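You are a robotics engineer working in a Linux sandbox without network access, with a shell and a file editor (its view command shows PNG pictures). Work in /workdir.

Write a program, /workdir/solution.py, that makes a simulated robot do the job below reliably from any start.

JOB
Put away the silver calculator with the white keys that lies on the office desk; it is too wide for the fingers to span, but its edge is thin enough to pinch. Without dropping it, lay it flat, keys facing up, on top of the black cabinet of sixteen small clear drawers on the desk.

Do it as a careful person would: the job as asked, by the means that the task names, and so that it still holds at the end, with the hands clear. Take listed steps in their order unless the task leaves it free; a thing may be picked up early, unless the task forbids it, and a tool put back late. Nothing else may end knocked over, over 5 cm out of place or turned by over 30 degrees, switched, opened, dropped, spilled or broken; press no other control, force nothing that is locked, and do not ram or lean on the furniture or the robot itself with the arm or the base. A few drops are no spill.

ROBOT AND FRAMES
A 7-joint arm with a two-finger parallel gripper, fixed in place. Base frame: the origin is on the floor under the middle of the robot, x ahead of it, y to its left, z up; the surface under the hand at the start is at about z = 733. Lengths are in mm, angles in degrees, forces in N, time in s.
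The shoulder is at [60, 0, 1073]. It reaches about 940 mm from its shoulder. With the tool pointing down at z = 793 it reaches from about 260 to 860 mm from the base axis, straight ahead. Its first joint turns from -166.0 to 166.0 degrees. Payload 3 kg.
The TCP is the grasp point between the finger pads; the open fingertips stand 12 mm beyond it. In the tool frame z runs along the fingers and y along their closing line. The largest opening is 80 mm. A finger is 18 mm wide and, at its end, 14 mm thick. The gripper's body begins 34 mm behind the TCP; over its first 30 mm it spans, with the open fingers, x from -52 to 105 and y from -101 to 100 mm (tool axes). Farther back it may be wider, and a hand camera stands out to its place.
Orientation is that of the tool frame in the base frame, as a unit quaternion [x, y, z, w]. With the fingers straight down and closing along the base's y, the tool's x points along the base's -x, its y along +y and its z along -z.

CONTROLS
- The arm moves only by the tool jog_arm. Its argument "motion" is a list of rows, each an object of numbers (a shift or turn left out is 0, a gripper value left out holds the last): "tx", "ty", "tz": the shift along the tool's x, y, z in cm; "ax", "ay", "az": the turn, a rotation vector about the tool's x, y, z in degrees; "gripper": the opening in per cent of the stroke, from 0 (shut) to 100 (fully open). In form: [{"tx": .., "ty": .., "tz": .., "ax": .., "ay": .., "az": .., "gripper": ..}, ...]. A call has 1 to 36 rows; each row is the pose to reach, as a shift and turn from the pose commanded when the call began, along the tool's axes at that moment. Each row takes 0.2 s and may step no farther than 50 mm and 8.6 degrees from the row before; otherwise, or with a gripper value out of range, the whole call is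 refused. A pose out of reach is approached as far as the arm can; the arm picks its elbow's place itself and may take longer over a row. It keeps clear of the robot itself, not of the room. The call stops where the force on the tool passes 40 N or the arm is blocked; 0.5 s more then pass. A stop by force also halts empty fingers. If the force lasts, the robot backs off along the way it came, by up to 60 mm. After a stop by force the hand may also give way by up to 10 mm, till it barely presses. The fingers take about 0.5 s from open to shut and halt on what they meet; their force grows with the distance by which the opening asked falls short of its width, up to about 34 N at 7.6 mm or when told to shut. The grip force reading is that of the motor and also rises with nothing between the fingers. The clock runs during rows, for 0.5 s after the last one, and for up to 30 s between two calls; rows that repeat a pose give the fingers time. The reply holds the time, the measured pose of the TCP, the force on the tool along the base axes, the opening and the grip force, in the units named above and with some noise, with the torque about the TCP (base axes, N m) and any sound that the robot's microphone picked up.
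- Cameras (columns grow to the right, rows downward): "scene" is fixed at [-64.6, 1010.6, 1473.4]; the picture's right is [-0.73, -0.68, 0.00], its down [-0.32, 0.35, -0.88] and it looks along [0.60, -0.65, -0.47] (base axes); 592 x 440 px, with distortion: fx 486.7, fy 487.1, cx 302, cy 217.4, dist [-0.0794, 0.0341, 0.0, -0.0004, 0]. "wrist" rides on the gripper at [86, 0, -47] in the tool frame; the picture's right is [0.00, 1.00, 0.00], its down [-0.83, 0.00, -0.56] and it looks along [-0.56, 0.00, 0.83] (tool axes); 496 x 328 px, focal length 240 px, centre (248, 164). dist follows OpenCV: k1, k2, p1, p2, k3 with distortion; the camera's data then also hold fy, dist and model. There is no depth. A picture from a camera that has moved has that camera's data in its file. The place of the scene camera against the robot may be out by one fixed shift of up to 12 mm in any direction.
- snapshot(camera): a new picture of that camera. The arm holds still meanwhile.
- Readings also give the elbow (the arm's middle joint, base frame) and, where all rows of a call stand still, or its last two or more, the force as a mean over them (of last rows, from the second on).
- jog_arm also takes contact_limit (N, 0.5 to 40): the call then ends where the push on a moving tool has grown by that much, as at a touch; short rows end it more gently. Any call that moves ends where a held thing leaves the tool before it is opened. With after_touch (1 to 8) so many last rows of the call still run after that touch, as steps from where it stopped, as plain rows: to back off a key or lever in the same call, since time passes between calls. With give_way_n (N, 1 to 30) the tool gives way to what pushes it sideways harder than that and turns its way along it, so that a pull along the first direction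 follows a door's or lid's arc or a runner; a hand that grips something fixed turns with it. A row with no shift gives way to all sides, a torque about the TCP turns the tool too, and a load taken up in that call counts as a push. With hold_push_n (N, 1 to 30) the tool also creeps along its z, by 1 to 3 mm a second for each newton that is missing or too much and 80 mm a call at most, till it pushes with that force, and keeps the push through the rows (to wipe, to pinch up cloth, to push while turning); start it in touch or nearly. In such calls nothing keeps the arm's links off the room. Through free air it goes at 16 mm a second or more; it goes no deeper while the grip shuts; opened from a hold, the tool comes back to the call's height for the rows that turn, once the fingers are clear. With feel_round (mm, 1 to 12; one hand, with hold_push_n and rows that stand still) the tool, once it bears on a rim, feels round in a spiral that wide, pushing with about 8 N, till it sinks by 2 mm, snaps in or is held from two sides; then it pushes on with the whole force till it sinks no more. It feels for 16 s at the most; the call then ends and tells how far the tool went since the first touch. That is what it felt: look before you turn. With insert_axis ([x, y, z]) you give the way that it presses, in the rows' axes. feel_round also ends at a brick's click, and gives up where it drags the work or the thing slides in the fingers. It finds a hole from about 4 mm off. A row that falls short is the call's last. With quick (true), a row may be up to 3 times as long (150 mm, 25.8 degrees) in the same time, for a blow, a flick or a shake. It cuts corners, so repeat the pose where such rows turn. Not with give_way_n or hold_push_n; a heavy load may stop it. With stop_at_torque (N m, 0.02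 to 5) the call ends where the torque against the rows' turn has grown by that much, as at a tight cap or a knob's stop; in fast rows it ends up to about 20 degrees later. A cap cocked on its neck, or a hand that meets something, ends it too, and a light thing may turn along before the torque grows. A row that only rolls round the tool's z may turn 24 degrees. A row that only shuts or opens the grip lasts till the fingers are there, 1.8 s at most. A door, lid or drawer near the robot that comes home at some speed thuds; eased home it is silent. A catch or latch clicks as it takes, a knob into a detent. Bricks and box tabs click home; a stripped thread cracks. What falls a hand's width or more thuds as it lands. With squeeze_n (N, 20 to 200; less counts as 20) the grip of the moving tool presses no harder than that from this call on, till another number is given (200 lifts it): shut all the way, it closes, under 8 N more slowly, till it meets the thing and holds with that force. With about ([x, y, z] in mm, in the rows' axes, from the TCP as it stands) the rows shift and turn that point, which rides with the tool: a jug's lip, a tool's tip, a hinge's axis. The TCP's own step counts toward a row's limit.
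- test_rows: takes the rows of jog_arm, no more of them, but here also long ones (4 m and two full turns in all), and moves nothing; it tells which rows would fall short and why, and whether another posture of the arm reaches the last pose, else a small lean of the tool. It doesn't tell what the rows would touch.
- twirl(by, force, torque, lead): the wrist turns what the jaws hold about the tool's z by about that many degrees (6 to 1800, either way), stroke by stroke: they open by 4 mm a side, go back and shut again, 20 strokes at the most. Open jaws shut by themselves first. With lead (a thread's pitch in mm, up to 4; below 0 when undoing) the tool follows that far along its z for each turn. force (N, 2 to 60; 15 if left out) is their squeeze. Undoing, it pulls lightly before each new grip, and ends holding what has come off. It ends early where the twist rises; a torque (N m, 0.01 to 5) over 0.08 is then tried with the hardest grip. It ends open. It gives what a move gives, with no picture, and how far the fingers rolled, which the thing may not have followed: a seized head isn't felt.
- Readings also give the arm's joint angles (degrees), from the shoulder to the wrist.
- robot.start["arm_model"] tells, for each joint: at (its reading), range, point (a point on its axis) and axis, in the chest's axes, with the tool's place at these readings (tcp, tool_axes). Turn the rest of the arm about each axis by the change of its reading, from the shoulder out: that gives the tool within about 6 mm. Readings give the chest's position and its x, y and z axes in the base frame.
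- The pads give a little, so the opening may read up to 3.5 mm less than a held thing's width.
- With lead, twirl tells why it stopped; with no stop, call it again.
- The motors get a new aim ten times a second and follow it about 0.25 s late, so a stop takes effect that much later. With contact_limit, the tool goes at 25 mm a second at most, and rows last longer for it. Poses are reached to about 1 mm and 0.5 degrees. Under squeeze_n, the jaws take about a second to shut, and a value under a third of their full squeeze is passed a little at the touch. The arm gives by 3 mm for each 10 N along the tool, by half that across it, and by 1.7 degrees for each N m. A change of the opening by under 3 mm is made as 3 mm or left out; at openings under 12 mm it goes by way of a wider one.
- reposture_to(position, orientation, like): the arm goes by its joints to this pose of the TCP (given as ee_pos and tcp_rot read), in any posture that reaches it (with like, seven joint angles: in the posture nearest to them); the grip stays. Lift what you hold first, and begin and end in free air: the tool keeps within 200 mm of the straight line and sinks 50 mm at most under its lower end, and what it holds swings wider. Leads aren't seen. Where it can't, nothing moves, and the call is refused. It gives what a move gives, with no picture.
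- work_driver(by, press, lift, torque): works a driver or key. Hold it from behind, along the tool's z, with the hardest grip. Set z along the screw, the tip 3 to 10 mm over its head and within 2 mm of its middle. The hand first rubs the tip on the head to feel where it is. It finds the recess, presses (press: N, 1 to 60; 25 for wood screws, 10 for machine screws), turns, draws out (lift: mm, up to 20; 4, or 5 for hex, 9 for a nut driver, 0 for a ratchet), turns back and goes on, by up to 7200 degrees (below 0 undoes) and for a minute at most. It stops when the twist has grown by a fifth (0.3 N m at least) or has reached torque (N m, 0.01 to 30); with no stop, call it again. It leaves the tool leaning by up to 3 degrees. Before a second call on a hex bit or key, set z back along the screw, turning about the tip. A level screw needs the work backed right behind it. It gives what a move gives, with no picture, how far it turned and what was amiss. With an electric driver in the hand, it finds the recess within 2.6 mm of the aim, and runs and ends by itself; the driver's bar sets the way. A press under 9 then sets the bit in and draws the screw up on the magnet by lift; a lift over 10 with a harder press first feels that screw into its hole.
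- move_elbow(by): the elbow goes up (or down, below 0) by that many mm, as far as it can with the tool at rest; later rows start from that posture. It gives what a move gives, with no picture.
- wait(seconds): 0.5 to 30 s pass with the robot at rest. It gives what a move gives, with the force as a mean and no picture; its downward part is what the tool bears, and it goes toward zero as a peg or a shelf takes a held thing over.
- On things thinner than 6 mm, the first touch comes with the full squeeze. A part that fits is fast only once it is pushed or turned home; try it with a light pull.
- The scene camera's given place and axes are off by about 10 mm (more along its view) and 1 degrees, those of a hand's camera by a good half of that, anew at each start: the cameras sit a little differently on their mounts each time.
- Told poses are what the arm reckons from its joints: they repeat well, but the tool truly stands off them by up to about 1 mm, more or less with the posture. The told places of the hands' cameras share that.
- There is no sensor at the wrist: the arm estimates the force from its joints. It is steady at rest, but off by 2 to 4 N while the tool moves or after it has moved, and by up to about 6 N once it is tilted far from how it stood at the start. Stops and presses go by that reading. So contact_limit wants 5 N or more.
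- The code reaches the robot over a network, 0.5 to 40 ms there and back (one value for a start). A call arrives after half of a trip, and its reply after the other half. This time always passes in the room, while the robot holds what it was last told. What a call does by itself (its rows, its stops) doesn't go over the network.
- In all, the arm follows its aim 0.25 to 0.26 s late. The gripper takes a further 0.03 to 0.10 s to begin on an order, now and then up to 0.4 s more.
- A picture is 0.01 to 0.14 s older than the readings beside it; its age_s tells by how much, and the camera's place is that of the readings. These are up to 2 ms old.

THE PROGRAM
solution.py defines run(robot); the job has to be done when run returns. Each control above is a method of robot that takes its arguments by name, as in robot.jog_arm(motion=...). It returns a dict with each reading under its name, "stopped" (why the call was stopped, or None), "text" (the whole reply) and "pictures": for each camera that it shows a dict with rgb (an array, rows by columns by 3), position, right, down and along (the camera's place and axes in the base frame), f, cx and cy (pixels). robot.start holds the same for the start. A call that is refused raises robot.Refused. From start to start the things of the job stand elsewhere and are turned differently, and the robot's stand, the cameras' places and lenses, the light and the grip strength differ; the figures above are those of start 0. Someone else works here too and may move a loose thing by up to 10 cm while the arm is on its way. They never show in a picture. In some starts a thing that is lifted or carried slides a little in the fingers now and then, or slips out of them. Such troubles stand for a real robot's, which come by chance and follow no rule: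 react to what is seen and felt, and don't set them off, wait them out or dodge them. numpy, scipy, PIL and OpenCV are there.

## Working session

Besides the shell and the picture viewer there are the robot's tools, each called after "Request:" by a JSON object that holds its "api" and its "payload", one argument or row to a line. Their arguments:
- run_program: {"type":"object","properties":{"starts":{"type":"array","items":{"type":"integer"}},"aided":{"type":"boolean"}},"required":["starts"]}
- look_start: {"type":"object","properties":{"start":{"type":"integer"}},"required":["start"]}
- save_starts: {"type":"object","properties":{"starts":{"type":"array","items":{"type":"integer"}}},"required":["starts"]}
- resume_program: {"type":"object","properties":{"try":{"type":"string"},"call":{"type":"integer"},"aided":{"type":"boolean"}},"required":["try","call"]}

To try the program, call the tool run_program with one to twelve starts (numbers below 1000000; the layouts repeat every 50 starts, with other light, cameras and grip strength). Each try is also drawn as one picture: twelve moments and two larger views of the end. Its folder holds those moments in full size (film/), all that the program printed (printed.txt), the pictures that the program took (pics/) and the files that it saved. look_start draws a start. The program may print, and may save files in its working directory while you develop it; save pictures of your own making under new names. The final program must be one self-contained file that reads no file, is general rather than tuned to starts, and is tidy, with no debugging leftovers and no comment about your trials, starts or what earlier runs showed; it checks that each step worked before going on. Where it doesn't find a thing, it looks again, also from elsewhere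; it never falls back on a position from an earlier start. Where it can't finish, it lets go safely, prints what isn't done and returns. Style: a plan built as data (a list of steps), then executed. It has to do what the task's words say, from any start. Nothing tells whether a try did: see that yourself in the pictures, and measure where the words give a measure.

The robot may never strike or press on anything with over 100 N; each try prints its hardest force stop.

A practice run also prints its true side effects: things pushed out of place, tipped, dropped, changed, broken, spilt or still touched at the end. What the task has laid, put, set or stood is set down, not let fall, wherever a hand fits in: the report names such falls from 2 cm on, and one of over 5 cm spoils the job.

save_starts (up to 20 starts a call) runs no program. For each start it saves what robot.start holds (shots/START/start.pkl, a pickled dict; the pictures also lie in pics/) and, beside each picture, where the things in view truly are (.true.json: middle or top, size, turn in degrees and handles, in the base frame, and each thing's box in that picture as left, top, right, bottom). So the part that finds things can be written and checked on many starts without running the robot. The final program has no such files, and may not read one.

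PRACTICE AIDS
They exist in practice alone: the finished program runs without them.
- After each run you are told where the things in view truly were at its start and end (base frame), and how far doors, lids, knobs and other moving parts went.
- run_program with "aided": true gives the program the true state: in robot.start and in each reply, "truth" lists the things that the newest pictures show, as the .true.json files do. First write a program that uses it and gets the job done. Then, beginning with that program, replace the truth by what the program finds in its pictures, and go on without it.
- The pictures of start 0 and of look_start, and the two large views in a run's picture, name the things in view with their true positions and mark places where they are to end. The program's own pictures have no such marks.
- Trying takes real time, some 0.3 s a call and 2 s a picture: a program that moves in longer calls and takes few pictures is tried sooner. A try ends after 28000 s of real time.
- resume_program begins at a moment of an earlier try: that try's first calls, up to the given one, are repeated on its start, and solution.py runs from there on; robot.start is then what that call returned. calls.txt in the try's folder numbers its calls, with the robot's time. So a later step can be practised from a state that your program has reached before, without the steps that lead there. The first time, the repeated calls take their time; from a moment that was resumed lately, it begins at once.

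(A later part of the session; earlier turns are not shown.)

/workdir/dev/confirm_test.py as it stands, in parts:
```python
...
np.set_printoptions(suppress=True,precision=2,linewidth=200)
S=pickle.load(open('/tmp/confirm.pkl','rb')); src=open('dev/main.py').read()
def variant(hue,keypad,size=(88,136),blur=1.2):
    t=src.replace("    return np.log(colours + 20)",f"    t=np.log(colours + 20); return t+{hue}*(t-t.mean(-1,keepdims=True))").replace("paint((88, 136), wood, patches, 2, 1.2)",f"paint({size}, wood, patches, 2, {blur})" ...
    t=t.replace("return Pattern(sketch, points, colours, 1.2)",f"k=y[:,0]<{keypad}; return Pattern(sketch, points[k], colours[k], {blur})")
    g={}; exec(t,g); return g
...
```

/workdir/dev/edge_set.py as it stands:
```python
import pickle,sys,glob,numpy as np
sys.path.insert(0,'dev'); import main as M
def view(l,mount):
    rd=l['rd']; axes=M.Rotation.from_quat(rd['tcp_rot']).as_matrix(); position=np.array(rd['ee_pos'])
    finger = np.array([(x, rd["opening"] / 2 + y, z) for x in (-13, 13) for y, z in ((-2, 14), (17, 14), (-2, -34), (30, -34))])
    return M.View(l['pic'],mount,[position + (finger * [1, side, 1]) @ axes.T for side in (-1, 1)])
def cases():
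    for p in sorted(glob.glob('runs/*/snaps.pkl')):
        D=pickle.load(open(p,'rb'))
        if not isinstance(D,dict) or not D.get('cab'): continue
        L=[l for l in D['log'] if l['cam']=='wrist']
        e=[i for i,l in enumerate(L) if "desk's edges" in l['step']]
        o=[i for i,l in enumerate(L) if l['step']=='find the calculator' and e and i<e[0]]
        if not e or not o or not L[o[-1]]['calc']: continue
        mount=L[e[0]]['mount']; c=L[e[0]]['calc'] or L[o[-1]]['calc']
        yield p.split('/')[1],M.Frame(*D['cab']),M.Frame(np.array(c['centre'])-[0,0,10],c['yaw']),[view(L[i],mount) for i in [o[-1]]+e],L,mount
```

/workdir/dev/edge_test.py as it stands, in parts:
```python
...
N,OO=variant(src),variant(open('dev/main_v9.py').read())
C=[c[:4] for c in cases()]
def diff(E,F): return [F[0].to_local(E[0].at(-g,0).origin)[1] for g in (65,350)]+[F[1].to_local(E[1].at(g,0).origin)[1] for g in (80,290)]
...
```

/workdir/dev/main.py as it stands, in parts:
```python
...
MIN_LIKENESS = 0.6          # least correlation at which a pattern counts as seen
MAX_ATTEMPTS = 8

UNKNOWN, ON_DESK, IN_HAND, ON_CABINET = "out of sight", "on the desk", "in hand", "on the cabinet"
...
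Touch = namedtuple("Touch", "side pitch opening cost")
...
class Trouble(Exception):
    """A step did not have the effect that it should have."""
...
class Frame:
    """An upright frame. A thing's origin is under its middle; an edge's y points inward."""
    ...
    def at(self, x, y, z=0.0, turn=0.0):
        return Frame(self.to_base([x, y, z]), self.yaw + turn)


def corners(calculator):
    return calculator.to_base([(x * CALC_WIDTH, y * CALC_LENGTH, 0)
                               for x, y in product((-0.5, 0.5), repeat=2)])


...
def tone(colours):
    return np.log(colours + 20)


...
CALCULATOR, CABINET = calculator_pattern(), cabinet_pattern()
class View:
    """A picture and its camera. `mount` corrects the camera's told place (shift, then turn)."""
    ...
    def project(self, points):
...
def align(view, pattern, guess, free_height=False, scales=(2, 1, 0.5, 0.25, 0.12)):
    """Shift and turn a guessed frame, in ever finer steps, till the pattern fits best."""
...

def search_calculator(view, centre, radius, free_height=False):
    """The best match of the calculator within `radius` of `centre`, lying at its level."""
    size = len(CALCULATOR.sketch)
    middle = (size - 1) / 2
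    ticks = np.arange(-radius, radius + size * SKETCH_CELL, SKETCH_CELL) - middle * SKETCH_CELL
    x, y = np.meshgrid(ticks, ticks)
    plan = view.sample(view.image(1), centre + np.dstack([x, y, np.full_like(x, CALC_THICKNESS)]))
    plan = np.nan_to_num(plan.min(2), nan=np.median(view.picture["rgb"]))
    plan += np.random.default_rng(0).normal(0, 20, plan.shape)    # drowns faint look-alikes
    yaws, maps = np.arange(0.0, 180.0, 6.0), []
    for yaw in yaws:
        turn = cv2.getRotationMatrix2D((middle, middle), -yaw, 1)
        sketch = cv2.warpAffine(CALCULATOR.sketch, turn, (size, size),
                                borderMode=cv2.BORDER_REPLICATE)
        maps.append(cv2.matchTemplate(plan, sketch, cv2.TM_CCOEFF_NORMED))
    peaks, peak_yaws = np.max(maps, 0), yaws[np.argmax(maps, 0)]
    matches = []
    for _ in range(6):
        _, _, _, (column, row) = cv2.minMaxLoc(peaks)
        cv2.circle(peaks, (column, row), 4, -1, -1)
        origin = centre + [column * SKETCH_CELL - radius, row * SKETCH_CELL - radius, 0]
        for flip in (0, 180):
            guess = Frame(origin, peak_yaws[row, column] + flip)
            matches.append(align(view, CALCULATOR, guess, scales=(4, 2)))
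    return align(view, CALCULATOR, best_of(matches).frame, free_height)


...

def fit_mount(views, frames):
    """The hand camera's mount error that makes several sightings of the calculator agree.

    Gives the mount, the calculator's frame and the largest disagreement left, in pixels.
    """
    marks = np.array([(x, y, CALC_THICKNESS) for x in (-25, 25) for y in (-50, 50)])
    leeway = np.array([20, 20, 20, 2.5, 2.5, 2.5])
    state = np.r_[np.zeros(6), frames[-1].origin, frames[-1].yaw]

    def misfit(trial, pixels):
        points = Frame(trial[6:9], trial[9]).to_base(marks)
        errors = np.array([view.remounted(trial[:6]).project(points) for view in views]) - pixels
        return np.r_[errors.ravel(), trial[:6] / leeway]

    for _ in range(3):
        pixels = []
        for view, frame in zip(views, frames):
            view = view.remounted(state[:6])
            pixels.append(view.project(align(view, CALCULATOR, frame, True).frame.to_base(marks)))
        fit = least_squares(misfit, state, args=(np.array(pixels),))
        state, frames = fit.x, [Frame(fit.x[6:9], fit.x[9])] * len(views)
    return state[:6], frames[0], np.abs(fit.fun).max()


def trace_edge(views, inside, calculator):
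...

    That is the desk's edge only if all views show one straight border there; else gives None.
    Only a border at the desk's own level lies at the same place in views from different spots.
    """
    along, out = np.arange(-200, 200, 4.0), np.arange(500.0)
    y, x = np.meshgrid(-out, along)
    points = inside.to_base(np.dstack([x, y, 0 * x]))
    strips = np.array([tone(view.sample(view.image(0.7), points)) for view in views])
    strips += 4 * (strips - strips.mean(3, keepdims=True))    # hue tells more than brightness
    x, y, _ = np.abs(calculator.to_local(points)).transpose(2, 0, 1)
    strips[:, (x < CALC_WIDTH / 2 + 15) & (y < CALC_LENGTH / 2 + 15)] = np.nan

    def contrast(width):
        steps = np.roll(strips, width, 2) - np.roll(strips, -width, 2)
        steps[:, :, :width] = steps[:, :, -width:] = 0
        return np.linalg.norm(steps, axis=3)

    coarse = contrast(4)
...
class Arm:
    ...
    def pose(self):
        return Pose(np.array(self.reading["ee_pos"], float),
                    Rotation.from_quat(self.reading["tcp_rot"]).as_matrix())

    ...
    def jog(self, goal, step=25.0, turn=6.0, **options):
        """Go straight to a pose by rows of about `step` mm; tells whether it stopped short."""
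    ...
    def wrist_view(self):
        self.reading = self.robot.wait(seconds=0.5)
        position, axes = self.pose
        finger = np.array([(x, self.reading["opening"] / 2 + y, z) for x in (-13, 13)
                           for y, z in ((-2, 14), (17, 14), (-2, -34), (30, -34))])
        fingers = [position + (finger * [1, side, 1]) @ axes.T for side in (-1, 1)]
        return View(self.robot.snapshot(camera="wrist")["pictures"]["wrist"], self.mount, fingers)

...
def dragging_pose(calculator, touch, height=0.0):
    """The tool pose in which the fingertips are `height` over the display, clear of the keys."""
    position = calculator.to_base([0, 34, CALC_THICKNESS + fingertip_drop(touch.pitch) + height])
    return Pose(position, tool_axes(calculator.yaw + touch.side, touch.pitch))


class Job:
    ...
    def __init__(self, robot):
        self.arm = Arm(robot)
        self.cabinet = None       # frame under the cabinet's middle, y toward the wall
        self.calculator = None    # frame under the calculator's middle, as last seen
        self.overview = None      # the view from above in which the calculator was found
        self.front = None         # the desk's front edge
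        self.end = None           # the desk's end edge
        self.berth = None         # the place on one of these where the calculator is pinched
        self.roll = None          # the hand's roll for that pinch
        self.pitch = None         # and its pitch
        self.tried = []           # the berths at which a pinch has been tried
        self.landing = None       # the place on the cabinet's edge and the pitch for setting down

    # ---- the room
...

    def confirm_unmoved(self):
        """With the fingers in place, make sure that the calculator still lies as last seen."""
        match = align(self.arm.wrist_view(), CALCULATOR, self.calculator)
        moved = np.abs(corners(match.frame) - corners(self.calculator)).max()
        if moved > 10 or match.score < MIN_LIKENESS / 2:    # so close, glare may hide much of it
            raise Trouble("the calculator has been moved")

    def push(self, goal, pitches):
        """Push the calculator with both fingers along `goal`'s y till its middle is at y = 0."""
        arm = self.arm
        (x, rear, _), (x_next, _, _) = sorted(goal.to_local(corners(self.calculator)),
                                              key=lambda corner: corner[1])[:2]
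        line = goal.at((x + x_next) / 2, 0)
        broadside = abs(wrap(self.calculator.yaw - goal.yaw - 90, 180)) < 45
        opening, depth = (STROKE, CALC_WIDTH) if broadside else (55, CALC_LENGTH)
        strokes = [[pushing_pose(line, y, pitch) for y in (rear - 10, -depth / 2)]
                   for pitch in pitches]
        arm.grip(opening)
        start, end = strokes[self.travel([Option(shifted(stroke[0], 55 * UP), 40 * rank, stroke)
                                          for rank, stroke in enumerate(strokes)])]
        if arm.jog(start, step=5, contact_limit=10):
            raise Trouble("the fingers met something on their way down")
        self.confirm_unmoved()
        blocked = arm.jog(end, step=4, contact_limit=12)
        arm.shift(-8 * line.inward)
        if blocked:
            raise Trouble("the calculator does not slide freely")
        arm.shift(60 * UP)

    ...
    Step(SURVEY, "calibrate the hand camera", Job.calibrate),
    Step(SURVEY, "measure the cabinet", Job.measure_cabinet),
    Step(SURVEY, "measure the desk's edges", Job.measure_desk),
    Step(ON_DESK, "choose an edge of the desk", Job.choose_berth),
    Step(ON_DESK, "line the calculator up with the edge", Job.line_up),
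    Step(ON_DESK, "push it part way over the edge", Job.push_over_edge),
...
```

```bash
cd /workdir && cat > dev/hue_test.py <<'E'
from edge_set import *
from multiprocessing import Pool
import cv2 as cv
cv.setNumThreads(1)
np.set_printoptions(suppress=True,precision=2,linewidth=200)
src=open('dev/main.py').read()
def variant(hue):
    g={}; exec(src.replace("    return np.log(colours + 20)",f"    t=np.log(colours + 20); return t+{hue}*(t-t.mean(-1,keepdims=True))"),g); return g
V=[variant(0),variant(4)]
C=[c for c in cases() if int(c[0][:3])>=14]
def one(i):
    name,cab,calc,vs,L,mount=C[i]; out=[]
    k=[j for j,l in enumerate(L) if l['step'].startswith('calib')][-3:]; ls=[L[k[0]-1]]+[L[j] for j in k]
    c=ls[-1]['calc']; f=M.Frame(np.array(c['centre'])-[0,0,9.3],c['yaw'])
    lc=[l for l in L if l['step']=='measure the cabinet'][-1]
    l=[l for l in L if 'line the' in l['step'] and l['calc']][0]; v=view(l,mount); f2=M.Frame(np.array(l['calc']['centre'])-[0,0,9.3],l['calc']['yaw'])
    p=dict(l['pic']); rgb=np.array(p['rgb']).copy(); mask=np.zeros(rgb.shape[:2],np.uint8)
    cv.fillConvexPoly(mask,cv.convexHull(v.project(np.vstack([M.corners(f2)+[0,0,z] for z in (0,22)])).astype(np.int32)),255)
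    p['rgb']=cv.inpaint(rgb,cv.dilate(mask,np.ones((9,9),np.uint8)),3,cv.INPAINT_TELEA); w=M.View(p,mount,v.fingers)
    for g in V:
        views=[view(l,np.zeros(6)) for l in ls]
        ms=[g['search_calculator'](x,f.origin,60,True) for x in views]
        m,fr,dis=g['fit_mount'](views,[x.frame for x in ms])
        out.append([min(x.score for x in ms),*(fr.origin-f.origin),dis,g['align'](view(lc,mount),g['CABINET'],cab,True).score,g['search_calculator'](w,f2.origin,150).score,*(m-mount)])
    return out
with Pool(4) as p: R=np.array(p.map(one,range(len(C))))
print(len(R),'score dx dy dz disagreement cabinet falsepos dmount')
for j in range(2): print(R[:,j].min(0),R[:,j].mean(0),R[:,j].std(0),R[:,j].max(0),'',sep='\n')
E
time OMP_NUM_THREADS=1 python3 dev/hue_test.py; cat dev/probe_touch.py
```

```text
64 score dx dy dz disagreement cabinet falsepos dmount
[ 0.76 -1.77 -1.31 -1.64  0.15  0.92  0.2  -0.5  -0.41 -0.9  -0.1  -0.13 -0.25]
[ 0.89 -0.05 -0.14  0.02  0.39  0.93  0.37  0.01 -0.01 -0.   -0.01 -0.   -0.01]
[0.03 0.66 0.69 0.55 0.14 0.01 0.08 0.18 0.17 0.23 0.04 0.04 0.1 ]
[0.94 1.82 1.77 1.22 0.94 0.95 0.63 0.59 0.43 0.4  0.07 0.13 0.26]

[ 0.85 -1.65 -1.27 -1.55  0.15  0.9   0.17 -0.83 -0.52 -1.12 -0.16 -0.06 -0.37]
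[ 0.93 -0.03 -0.17 -0.19  0.41  0.92  0.27 -0.12  0.04 -0.45  0.01  0.02  0.01]
[0.02 0.64 0.64 0.58 0.15 0.01 0.06 0.17 0.27 0.26 0.06 0.04 0.14]
[0.96 1.82 1.53 1.16 0.95 0.94 0.44 0.2  0.74 0.05 0.13 0.18 0.34]


def run(robot):
    class A(Arm):
        def __init__(s,r): s.robot=r; s.reading=r.start
    arm=A(robot); c=Frame([265,354.5,739],156.6); rng=np.random.default_rng(1)
    for op,y in product((52,36,64),(34,42)):
        arm.grip(op); out=[]
        for k in range(10):
            f=c.at(rng.uniform(-1.5,1.5),y-34+rng.uniform(-1.5,1.5))
            arm.jog(dragging_pose(f,TOUCHES[0],4),step=6)
            r=arm.jog(dragging_pose(f,TOUCHES[0],-7),step=(0.6,1.2)[k%2],contact_limit=5)
            z=arm.pose.position[2]
            out.append(f"{z-760:.1f}"+('!'+r.split('limit at ')[1][:2] if 'passed' in str(r) else ''))
            arm.shift(5*UP,step=5)
        print(op,y,*out)
real	7m59.432s
user	13m59.255s
sys	1m42.652s
```

```bash
cd /workdir && python3 - <<'E'
s=open('dev/main.py').read()
def rep(a,b):
    global s
    assert s.count(a)==1,a
    s=s.replace(a,b)
rep('''    return np.log(colours + 20)
''','''    """Colours on a log scale, with hue stressed: glare and shade change it less than brightness."""
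    logs = np.log(colours + 20)
    return 5 * logs - 4 * logs.mean(-1, keepdims=True)
''')
rep('''    strips += 4 * (strips - strips.mean(3, keepdims=True))    # hue tells more than brightness
''','')
a=s.index('    def confirm_unmoved'); b=s.index('    def push(self')
s=s[:a]+'''    def confirm_unmoved(self):
        """With the fingers in place, make sure that the calculator still lies as last seen.

        So close, glare may hide it; a doubted place where it was found again is taken on trust.
        """
        place = self.calculator.origin
        if all(np.linalg.norm(place - doubted) > 5 for doubted in self.doubted):
            match = align(self.arm.wrist_view(), CALCULATOR, self.calculator)
            if match.score < MIN_CLOSE_LIKENESS or np.linalg.norm(match.frame.origin - place) > 10:
                self.doubted.append(place)
                raise Trouble("the calculator seems to have been moved")

'''+s[b:]
rep('''MAX_ATTEMPTS = 8
''','''MIN_CLOSE_LIKENESS = 0.4    # and that with the fingers right at it
MAX_ATTEMPTS = 8
''')
rep('''        self.tried = []           # the berths at which a pinch has been tried
''','''        self.tried = []           # the berths at which a pinch has been tried
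        self.doubted = []         # the places at which a close look did not show the calculator
''')
open('dev/main.py','w').write(s)
E
awk 'length>100' dev/main.py; cp dev/main.py dev/main_v11.py; grep -n "" runs/035_start1013/calls.txt | sed -n 42,50p | cut -d: -f2
cat > dev/probe_touch2.py <<'E'

def run(robot):
    class A(Arm):
        def __init__(s,r): s.robot=r; s.reading=r.start
    arm=A(robot); c=Frame([127,372.2,739.3],-168.5); rng=np.random.default_rng(1)
    side=min((90,-90),key=lambda s:np.abs(dragging_pose(c,Touch(s,90,52,0)).axes-arm.pose.axes).sum())
    for pitch in (90,84,96):
        t=Touch(side,pitch,52,0); out=[]; zs=[]
        for k in range(70):
            f=c.at(rng.uniform(-1.5,1.5),rng.uniform(-1.5,1.5),turn=rng.uniform(-1,1))
            arm.jog(dragging_pose(f,t,4+rng.uniform(0,1)),step=6)
            r=arm.jog(dragging_pose(f,t,-7),step=0.6,contact_limit=5)
            zs.append(arm.pose.position[2])
            if 'passed' in str(r): out.append(r.split('limit at ')[1][:3])
        print(side,pitch,out,np.round(np.percentile(zs,[0,50,100]),1))
E
cat dev/main.py dev/probe_touch2.py > solution.py
```

```text
42 70.0 s snapshot
43 75.0 s reposture_to
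44 76.5 s jog_arm
45 77.7 s jog_arm
46 78.7 s wait
47 78.7 s snapshot
48 81.0 s jog_arm
49 84.5 s jog_arm
50 85.7 s jog_arm
```

Request:
{"api": "resume_program", "payload": {
  "try": "035_start1013",
  "call": 46
}}

```text
start 1013: the program ran to its end; ended at 707 s after 420 calls; force stops 31, the hardest at 58 N; side effects: calculator is still touched; picture: runs/036_start1013/film.png
truly, at the start (base frame, mm): calculator middle [67.0, 350.0, 748.0], turned -170.0 degrees; spares cabinet top top [112.0, 883.0, 1038.0], turned -2.0 degrees
truly, at the end (base frame, mm): calculator middle [120.0, 407.0, 748.0], turned -169.0 degrees; spares cabinet top top [112.0, 883.0, 1038.0], turned -2.0 degrees; top office desk drawer middle [145.0, 523.0, 607.0], slid to 0.0 (shut 0.0, open 525.0); bill lamp switch middle [-171.0, 490.0, 884.0], turned to -25.0 degrees (shut -25.0, open 25.0); middle office desk drawer middle [145.0, 523.0, 439.0], slid to 0.0 (shut 0.0, open 525.0)
truly, parts that move: bill lamp switch turns from -25 (shut) to 25 (open) degrees: -25 at the start, -25 to -25 on the way, -25 at the end; top second spares cabinet drawer slides from 0 (shut) to 125 (open) mm: 0 at the start, 0 to 0 on the way, 0 at the end; top third spares cabinet drawer slides from 0 (shut) to 125 (open) mm: 0 at the start, 0 to 0 on the way, 0 at the end; top left spares cabinet drawer slides from 0 (shut) to 125 (open) mm: 0 at the start, 0 to 0 on the way, 0 at the end; top right spares cabinet drawer slides from 0 (shut) to 125 (open) mm: 0 at the start, 0 to 0 on the way, 0 at the end; second second spares cabinet drawer slides from 0 (shut) to 125 (open) mm: 0 at the start, 0 to 0 on the way, 0 at the end; second third spares cabinet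 drawer slides from 0 (shut) to 125 (open) mm: 0 at the start, 0 to 0 on the way, 0 at the end; second left spares cabinet drawer slides from 0 (shut) to 125 (open) mm: 0 at the start, 0 to 0 on the way, 0 at the end
90 90 ['40 ', '40 ', '40 ', '40 ', '40 '] [768.9 769.4 771. ]
90 84 ['40 ', '40 ', '40 ', '40 ', '40 ', '43 ', '58 ', '40 ', '40 ', '40 ', '40 ', '40 ', '41 ', '40 ', '52 ', '40 ', '40 ', '45 ', '40 '] [769.4 769.9 771.7]
90 96 ['40 ', '40 ', '40 ', '40 '] [770.7 771.3 771.7]
```

```bash
cd /workdir && cp dev/main.py solution.py && python3 -c "import solution" && rm -rf __pycache__ && OMP_NUM_THREADS=1 python3 dev/edge_test.py | tail -3
```

```text
027_start221 [-3.32 -0.08 -0.06  0.03]
032_start68 [3.12 0.18 0.05 0.02]
multiprocessing.pool.RemoteTraceback: 
"""
Traceback (most recent call last):
  File "/workdir/dev/edge_test.py", line 20, in one
    d=diff(E,F); rng=np.random.default_rng(i); res=np.zeros((2,3),int)
  File "/workdir/dev/edge_test.py", line 15, in diff
    def diff(E,F): return [F[0].to_local(E[0].at(-g,0).origin)[1] for g in (65,350)]+[F[1].to_local(E[1].at(g,0).origin)[1] for g in (80,290)]
                           ~^^^
TypeError: 'NoneType' object is not subscriptable
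"""

The above exception was the direct cause of the following exception:

Traceback (most recent call last):
  File "/workdir/dev/edge_test.py", line 28, in <module>
    with Pool(4) as p: R=[r for r in p.map(one,range(len(C))) if r]
                                     ~~~~~^^^^^^^^^^^^^^^^^^^
TypeError: 'NoneType' object is not subscriptable
```

Request:
{"api": "run_program", "payload": {
  "starts": [519,1169,1273,1385,1490,1597],
  "aided": false
}}

```text
start 519: the program ran to its end; ended at 160 s after 84 calls; force stops 0; side effects: none; picture: runs/037_start519/film.png
truly, at the start (base frame, mm): calculator middle [230.0, 390.0, 737.0], turned 129.0 degrees; spares cabinet top top [85.0, 873.0, 1027.0], turned -2.0 degrees; spare knob middle [132.0, 826.0, 970.0], turned -25.0 degrees; top right spares cabinet drawer middle [231.0, 864.0, 975.0], slid to 0.0 (shut 0.0, open 125.0); top third spares cabinet drawer middle [134.0, 866.0, 975.0], slid to 0.0 (shut 0.0, open 125.0)
truly, at the end (base frame, mm): calculator middle [166.0, 871.0, 1037.0], turned 89.0 degrees; spares cabinet top top [85.0, 873.0, 1027.0], turned -2.0 degrees; top third spares cabinet drawer middle [134.0, 866.0, 975.0], slid to 0.0 (shut 0.0, open 125.0); top right spares cabinet drawer middle [231.0, 864.0, 975.0], slid to 0.0 (shut 0.0, open 125.0); top second spares cabinet drawer middle [37.0, 869.0, 975.0], slid to 0.0 (shut 0.0, open 125.0); second third spares cabinet drawer middle [134.0, 866.0, 902.0], slid to 0.0 (shut 0.0, open 125.0); second right spares cabinet drawer middle [231.0, 864.0, 902.0], slid to 0.0 (shut 0.0, open 125.0); second second spares cabinet drawer middle [37.0, 869.0, 902.0], slid to 0.0 (shut 0.0, open 125.0); top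 left spares cabinet drawer middle [-60.0, 872.0, 975.0], slid to 0.0 (shut 0.0, open 125.0); third third spares cabinet drawer middle [134.0, 866.0, 829.0], slid to 0.0 (shut 0.0, open 125.0); third right spares cabinet drawer middle [231.0, 864.0, 829.0], slid to 0.0 (shut 0.0, open 125.0); second left spares cabinet drawer middle [-60.0, 872.0, 902.0], slid to 0.0 (shut 0.0, open 125.0); third second spares cabinet drawer middle [37.0, 869.0, 829.0], slid to 0.0 (shut 0.0, open 125.0); third left spares cabinet drawer middle [-60.0, 872.0, 829.0], slid to 0.0 (shut 0.0, open 125.0); bottom third spares cabinet drawer middle [134.0, 866.0, 756.0], slid to 0.0 (shut 0.0, open 125.0); bottom right spares cabinet drawer middle [231.0, 864.0, 756.0], slid to 0.0 (shut 0.0, open 125.0)
truly, parts that move: top right spares cabinet drawer slides from 0 (shut) to 125 (open) mm: 0 at the start, 0 to 0 on the way, 0 at the end; top third spares cabinet drawer slides from 0 (shut) to 125 (open) mm: 0 at the start, 0 to 0 on the way, 0 at the end; top second spares cabinet drawer slides from 0 (shut) to 125 (open) mm: 0 at the start, 0 to 0 on the way, 0 at the end; top left spares cabinet drawer slides from 0 (shut) to 125 (open) mm: 0 at the start, 0 to 0 on the way, 0 at the end; second second spares cabinet drawer slides from 0 (shut) to 125 (open) mm: 0 at the start, 0 to 0 on the way, 0 at the end; second third spares cabinet drawer slides from 0 (shut) to 125 (open) mm: 0 at the start, 0 to 0 on the way, 0 at the end; bill lamp switch turns from -25 (shut) to 25 (open) degrees: -25 at the start, -25 to -25 on the way, -25 at the end; second left spares cabinet drawer slides from 0 (shut) to 125 (open) mm: 0 at the start, 0 to 0 on the way, 0 at the end
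The calculator lies flat, keys up, on top of the cabinet.

start 1169: the program ran to its end; ended at 170 s after 88 calls; force stops 0; side effects: none; picture: runs/037_start1169/film.png
truly, at the start (base frame, mm): calculator middle [230.0, 390.0, 748.0], turned 129.0 degrees; spares cabinet top top [85.0, 873.0, 1038.0], turned -2.0 degrees
truly, at the end (base frame, mm): calculator middle [194.0, 867.0, 1048.0], turned 89.0 degrees; spares cabinet top top [85.0, 873.0, 1038.0], turned -2.0 degrees; spare knob middle [132.0, 826.0, 981.0], turned -25.0 degrees; top third spares cabinet drawer middle [134.0, 866.0, 986.0], slid to 0.0 (shut 0.0, open 125.0); top right spares cabinet drawer middle [231.0, 864.0, 986.0], slid to 0.0 (shut 0.0, open 125.0); top second spares cabinet drawer middle [37.0, 869.0, 986.0], slid to 0.0 (shut 0.0, open 125.0); second third spares cabinet drawer middle [134.0, 866.0, 913.0], slid to 0.0 (shut 0.0, open 125.0); second right spares cabinet drawer middle [231.0, 864.0, 913.0], slid to 0.0 (shut 0.0, open 125.0); second second spares cabinet drawer middle [37.0, 869.0, 913.0], slid to 0.0 (shut 0.0, open 125.0); top left spares cabinet drawer middle [-60.0, 872.0, 986.0], slid to 0.0 (shut 0.0, open 125.0); third third spares cabinet drawer middle [134.0, 866.0, 840.0], slid to 0.0 (shut 0.0, open 125.0); third right spares cabinet drawer middle [231.0, 864.0, 840.0], slid to 0.0 (shut 0.0, open 125.0); second left spares cabinet drawer middle [-60.0, 872.0, 913.0], slid to 0.0 (shut 0.0, open 125.0); third second spares cabinet drawer middle [37.0, 869.0, 840.0], slid to 0.0 (shut 0.0, open 125.0); third left spares cabinet drawer middle [-60.0, 872.0, 840.0], slid to 0.0 (shut 0.0, open 125.0); bottom third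 spares cabinet drawer middle [134.0, 866.0, 767.0], slid to 0.0 (shut 0.0, open 125.0)
truly, parts that move: top second spares cabinet drawer slides from 0 (shut) to 125 (open) mm: 0 at the start, 0 to 0 on the way, 0 at the end; top third spares cabinet drawer slides from 0 (shut) to 125 (open) mm: 0 at the start, 0 to 0 on the way, 0 at the end; top left spares cabinet drawer slides from 0 (shut) to 125 (open) mm: 0 at the start, 0 to 0 on the way, 0 at the end; top right spares cabinet drawer slides from 0 (shut) to 125 (open) mm: 0 at the start, 0 to 0 on the way, 0 at the end; second second spares cabinet drawer slides from 0 (shut) to 125 (open) mm: 0 at the start, 0 to 0 on the way, 0 at the end; second third spares cabinet drawer slides from 0 (shut) to 125 (open) mm: 0 at the start, 0 to 0 on the way, 0 at the end; bill lamp switch turns from -25 (shut) to 25 (open) degrees: -25 at the start, -25 to -25 on the way, -25 at the end; second left spares cabinet drawer slides from 0 (shut) to 125 (open) mm: 0 at the start, 0 to 0 on the way, 0 at the end
Could not push it fully onto the top: the calculator seems to have been moved
The calculator lies flat, keys up, on top of the cabinet.

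start 1273: the program ran to its end; ended at 155 s after 84 calls; force stops 0; side effects: none; picture: runs/037_start1273/film.png
truly, at the start (base frame, mm): calculator middle [435.0, 67.0, 741.0], turned -164.0 degrees; spares cabinet top top [706.0, 549.0, 1031.0], turned -48.0 degrees
truly, at the end (base frame, mm): calculator middle [760.0, 486.0, 1041.0], turned 40.0 degrees; spares cabinet top top [706.0, 549.0, 1031.0], turned -48.0 degrees; spare knob middle [705.0, 482.0, 974.0], turned -71.0 degrees; top third spares cabinet drawer middle [735.0, 509.0, 979.0], slid to 0.0 (shut 0.0, open 125.0); top right spares cabinet drawer middle [800.0, 438.0, 979.0], slid to 0.0 (shut 0.0, open 125.0); top second spares cabinet drawer middle [670.0, 581.0, 979.0], slid to 0.0 (shut 0.0, open 125.0); second third spares cabinet drawer middle [735.0, 509.0, 906.0], slid to 0.0 (shut 0.0, open 125.0); rubber foot middle [786.0, 424.0, 897.0], turned -17.0 degrees; second right spares cabinet drawer middle [800.0, 438.0, 906.0], slid to 0.0 (shut 0.0, open 125.0); second second spares cabinet drawer middle [670.0, 581.0, 906.0], slid to 0.0 (shut 0.0, open 125.0); top left spares cabinet drawer middle [604.0, 653.0, 979.0], slid to 0.0 (shut 0.0, open 125.0); third third spares cabinet drawer middle [735.0, 509.0, 833.0], slid to 0.0 (shut 0.0, open 125.0); third right spares cabinet drawer middle [800.0, 438.0, 833.0], slid to 0.0 (shut 0.0, open 125.0); second left spares cabinet drawer middle [604.0, 653.0, 906.0], slid to 0.0 (shut 0.0, open 125.0); star nozzle middle [639.0, 554.0, 824.0], turned 6.0 degrees; third second spares cabinet drawer middle [670.0, 581.0, 833.0], slid to 0.0 (shut 0.0, open 125.0)
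truly, parts that move: top second spares cabinet drawer slides from 0 (shut) to 125 (open) mm: 0 at the start, 0 to 0 on the way, 0 at the end; top third spares cabinet drawer slides from 0 (shut) to 125 (open) mm: 0 at the start, 0 to 0 on the way, 0 at the end; top left spares cabinet drawer slides from 0 (shut) to 125 (open) mm: 0 at the start, 0 to 0 on the way, 0 at the end; top right spares cabinet drawer slides from 0 (shut) to 125 (open) mm: 0 at the start, 0 to 0 on the way, 0 at the end; second second spares cabinet drawer slides from 0 (shut) to 125 (open) mm: 0 at the start, 0 to 0 on the way, 0 at the end; second third spares cabinet drawer slides from 0 (shut) to 125 (open) mm: 0 at the start, 0 to 0 on the way, 0 at the end; second left spares cabinet drawer slides from 0 (shut) to 125 (open) mm: 0 at the start, 0 to 0 on the way, 0 at the end; bill lamp switch turns from -25 (shut) to 25 (open) degrees: -25 at the start, -25 to -25 on the way, -25 at the end
The calculator lies flat, keys up, on top of the cabinet.

start 1385: the program ran to its end; ended at 155 s after 82 calls; force stops 0; side effects: none; picture: runs/037_start1385/film.png
truly, at the start (base frame, mm): calculator middle [265.0, 612.0, 748.0], turned 98.0 degrees; spares cabinet top top [96.0, 894.0, 1038.0], turned -2.0 degrees; bill lamp switch middle [-185.0, 499.0, 884.0], turned to -25.0 degrees (shut -25.0, open 25.0)
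truly, at the end (base frame, mm): calculator middle [115.0, 891.0, 1048.0], turned 88.0 degrees; spares cabinet top top [96.0, 894.0, 1038.0], turned -2.0 degrees; spare knob middle [143.0, 847.0, 981.0], turned -25.0 degrees; top third spares cabinet drawer middle [144.0, 887.0, 986.0], slid to 0.0 (shut 0.0, open 125.0); top right spares cabinet drawer middle [241.0, 884.0, 986.0], slid to 0.0 (shut 0.0, open 125.0); top second spares cabinet drawer middle [47.0, 890.0, 986.0], slid to 0.0 (shut 0.0, open 125.0); second third spares cabinet drawer middle [144.0, 887.0, 913.0], slid to 0.0 (shut 0.0, open 125.0); second right spares cabinet drawer middle [241.0, 884.0, 913.0], slid to 0.0 (shut 0.0, open 125.0); second second spares cabinet drawer middle [47.0, 890.0, 913.0], slid to 0.0 (shut 0.0, open 125.0); top left spares cabinet drawer middle [-50.0, 893.0, 986.0], slid to 0.0 (shut 0.0, open 125.0); third third spares cabinet drawer middle [144.0, 887.0, 840.0], slid to 0.0 (shut 0.0, open 125.0); third right spares cabinet drawer middle [241.0, 884.0, 840.0], slid to 0.0 (shut 0.0, open 125.0); second left spares cabinet drawer middle [-50.0, 893.0, 913.0], slid to 0.0 (shut 0.0, open 125.0); star nozzle middle [46.0, 849.0, 831.0], turned 52.0 degrees; third second spares cabinet drawer middle [47.0, 890.0, 840.0], slid to 0.0 (shut 0.0, open 125.0); third left spares cabinet drawer middle [-50.0, 893.0, 840.0], slid to 0.0 (shut 0.0, open 125.0)
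truly, parts that move: bill lamp switch turns from -25 (shut) to 25 (open) degrees: -25 at the start, -25 to -25 on the way, -25 at the end; top second spares cabinet drawer slides from 0 (shut) to 125 (open) mm: 0 at the start, 0 to 0 on the way, 0 at the end; top third spares cabinet drawer slides from 0 (shut) to 125 (open) mm: 0 at the start, 0 to 0 on the way, 0 at the end; top left spares cabinet drawer slides from 0 (shut) to 125 (open) mm: 0 at the start, 0 to 0 on the way, 0 at the end; top right spares cabinet drawer slides from 0 (shut) to 125 (open) mm: 0 at the start, 0 to 0 on the way, 0 at the end; second second spares cabinet drawer slides from 0 (shut) to 125 (open) mm: 0 at the start, 0 to 0 on the way, 0 at the end; second third spares cabinet drawer slides from 0 (shut) to 125 (open) mm: 0 at the start, 0 to 0 on the way, 0 at the end; second left spares cabinet drawer slides from 0 (shut) to 125 (open) mm: 0 at the start, 0 to 0 on the way, 0 at the end
Could not push it fully onto the top: the calculator seems to have been moved
The calculator lies flat, keys up, on top of the cabinet.

start 1490: the program ran to its end; ended at 134 s after 74 calls; force stops 0; side effects: none; picture: runs/037_start1490/film.png
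truly, at the start (base frame, mm): calculator middle [131.0, 467.0, 744.0], turned -66.0 degrees; spares cabinet top top [101.0, 882.0, 1034.0], turned -2.0 degrees
truly, at the end (base frame, mm): calculator middle [181.0, 877.0, 1044.0], turned -92.0 degrees; spares cabinet top top [101.0, 882.0, 1034.0], turned -2.0 degrees; spare knob middle [148.0, 835.0, 976.0], turned -25.0 degrees; top third spares cabinet drawer middle [149.0, 875.0, 982.0], slid to 0.0 (shut 0.0, open 125.0); top right spares cabinet drawer middle [246.0, 873.0, 982.0], slid to 0.0 (shut 0.0, open 125.0); top second spares cabinet drawer middle [52.0, 878.0, 982.0], slid to 0.0 (shut 0.0, open 125.0); second third spares cabinet drawer middle [149.0, 875.0, 909.0], slid to 0.0 (shut 0.0, open 125.0); second right spares cabinet drawer middle [246.0, 873.0, 909.0], slid to 0.0 (shut 0.0, open 125.0); second second spares cabinet drawer middle [52.0, 878.0, 909.0], slid to 0.0 (shut 0.0, open 125.0); top left spares cabinet drawer middle [-45.0, 881.0, 982.0], slid to 0.0 (shut 0.0, open 125.0); third third spares cabinet drawer middle [149.0, 875.0, 836.0], slid to 0.0 (shut 0.0, open 125.0); hose fitting middle [-46.0, 839.0, 905.0], turned 59.0 degrees; third right spares cabinet drawer middle [246.0, 873.0, 836.0], slid to 0.0 (shut 0.0, open 125.0); second left spares cabinet drawer middle [-45.0, 881.0, 909.0], slid to 0.0 (shut 0.0, open 125.0); star nozzle middle [51.0, 837.0, 826.0], turned 52.0 degrees; third second spares cabinet drawer middle [52.0, 878.0, 836.0], slid to 0.0 (shut 0.0, open 125.0)
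truly, parts that move: top third spares cabinet drawer slides from 0 (shut) to 125 (open) mm: 0 at the start, 0 to 0 on the way, 0 at the end; top second spares cabinet drawer slides from 0 (shut) to 125 (open) mm: 0 at the start, 0 to 0 on the way, 0 at the end; top right spares cabinet drawer slides from 0 (shut) to 125 (open) mm: 0 at the start, 0 to 0 on the way, 0 at the end; top left spares cabinet drawer slides from 0 (shut) to 125 (open) mm: 0 at the start, 0 to 0 on the way, 0 at the end; second third spares cabinet drawer slides from 0 (shut) to 125 (open) mm: 0 at the start, 0 to 0 on the way, 0 at the end; second second spares cabinet drawer slides from 0 (shut) to 125 (open) mm: 0 at the start, 0 to 0 on the way, 0 at the end; second right spares cabinet drawer slides from 0 (shut) to 125 (open) mm: 0 at the start, 0 to 0 on the way, 0 at the end; second left spares cabinet drawer slides from 0 (shut) to 125 (open) mm: 0 at the start, 0 to 0 on the way, 0 at the end
The calculator lies flat, keys up, on top of the cabinet.

start 1597: the program ran to its end; ended at 145 s after 78 calls; force stops 0; side effects: none; picture: runs/037_start1597/film.png
truly, at the start (base frame, mm): calculator middle [-9.0, 498.0, 731.0], turned 118.0 degrees; spares cabinet top top [4.0, 900.0, 1021.0], turned 4.0 degrees
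truly, at the end (base frame, mm): calculator middle [85.0, 908.0, 1031.0], turned 95.0 degrees; spares cabinet top top [4.0, 900.0, 1021.0], turned 4.0 degrees; top third spares cabinet drawer middle [53.0, 899.0, 968.0], slid to 0.0 (shut 0.0, open 125.0); top right spares cabinet drawer middle [150.0, 906.0, 968.0], slid to 0.0 (shut 0.0, open 125.0); top second spares cabinet drawer middle [-44.0, 891.0, 968.0], slid to 0.0 (shut 0.0, open 125.0); second third spares cabinet drawer middle [53.0, 899.0, 895.0], slid to 0.0 (shut 0.0, open 125.0); second right spares cabinet drawer middle [150.0, 906.0, 895.0], slid to 0.0 (shut 0.0, open 125.0); second second spares cabinet drawer middle [-44.0, 891.0, 895.0], slid to 0.0 (shut 0.0, open 125.0); top left spares cabinet drawer middle [-141.0, 884.0, 968.0], slid to 0.0 (shut 0.0, open 125.0); third third spares cabinet drawer middle [53.0, 899.0, 822.0], slid to 0.0 (shut 0.0, open 125.0); third right spares cabinet drawer middle [150.0, 906.0, 822.0], slid to 0.0 (shut 0.0, open 125.0); second left spares cabinet drawer middle [-141.0, 884.0, 895.0], slid to 0.0 (shut 0.0, open 125.0); third second spares cabinet drawer middle [-44.0, 891.0, 822.0], slid to 0.0 (shut 0.0, open 125.0); third left spares cabinet drawer middle [-141.0, 884.0, 822.0], slid to 0.0 (shut 0.0, open 125.0); bottom third spares cabinet drawer middle [53.0, 899.0, 749.0], slid to 0.0 (shut 0.0, open 125.0); bottom right spares cabinet drawer middle [150.0, 906.0, 749.0], slid to 0.0 (shut 0.0, open 125.0)
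truly, parts that move: bill lamp switch turns from -25 (shut) to 25 (open) degrees: -25 at the start, -25 to -25 on the way, -25 at the end; top second spares cabinet drawer slides from 0 (shut) to 125 (open) mm: 0 at the start, 0 to 0 on the way, 0 at the end; top third spares cabinet drawer slides from 0 (shut) to 125 (open) mm: 0 at the start, 0 to 0 on the way, 0 at the end; top left spares cabinet drawer slides from 0 (shut) to 125 (open) mm: 0 at the start, 0 to 0 on the way, 0 at the end; top right spares cabinet drawer slides from 0 (shut) to 125 (open) mm: 0 at the start, 0 to 0 on the way, 0 at the end; second second spares cabinet drawer slides from 0 (shut) to 125 (open) mm: 0 at the start, 0 to 0 on the way, 0 at the end; second third spares cabinet drawer slides from 0 (shut) to 125 (open) mm: 0 at the start, 0 to 0 on the way, 0 at the end; second left spares cabinet drawer slides from 0 (shut) to 125 (open) mm: 0 at the start, 0 to 0 on the way, 0 at the end
The calculator lies flat, keys up, on top of the cabinet.
```

```bash
cd /workdir && sed -i "s/^C=\[c\[:4\] for c in cases()\]/OO['tone']=O.tone\n&/" dev/edge_test.py && OMP_NUM_THREADS=1 python3 dev/edge_test.py 2>&1 | tail -9; cmp solution.py dev/main.py && echo clean
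```

```text
032_start68 [3.12 0.18 0.05 0.02]
027_start221 [-3.32 -0.08 -0.06  0.03]
89
[-1.43 -4.17 -0.86 -0.34]
[-0.28 -0.18  0.25  0.38]
[ 1.91  0.97 21.25 21.5 ]
[array([-0.37,  0.21, 18.62, 19.15])]
none/ok/wrong new,old [[  21 1044    3]
 [  55  912  101]]
clean
```

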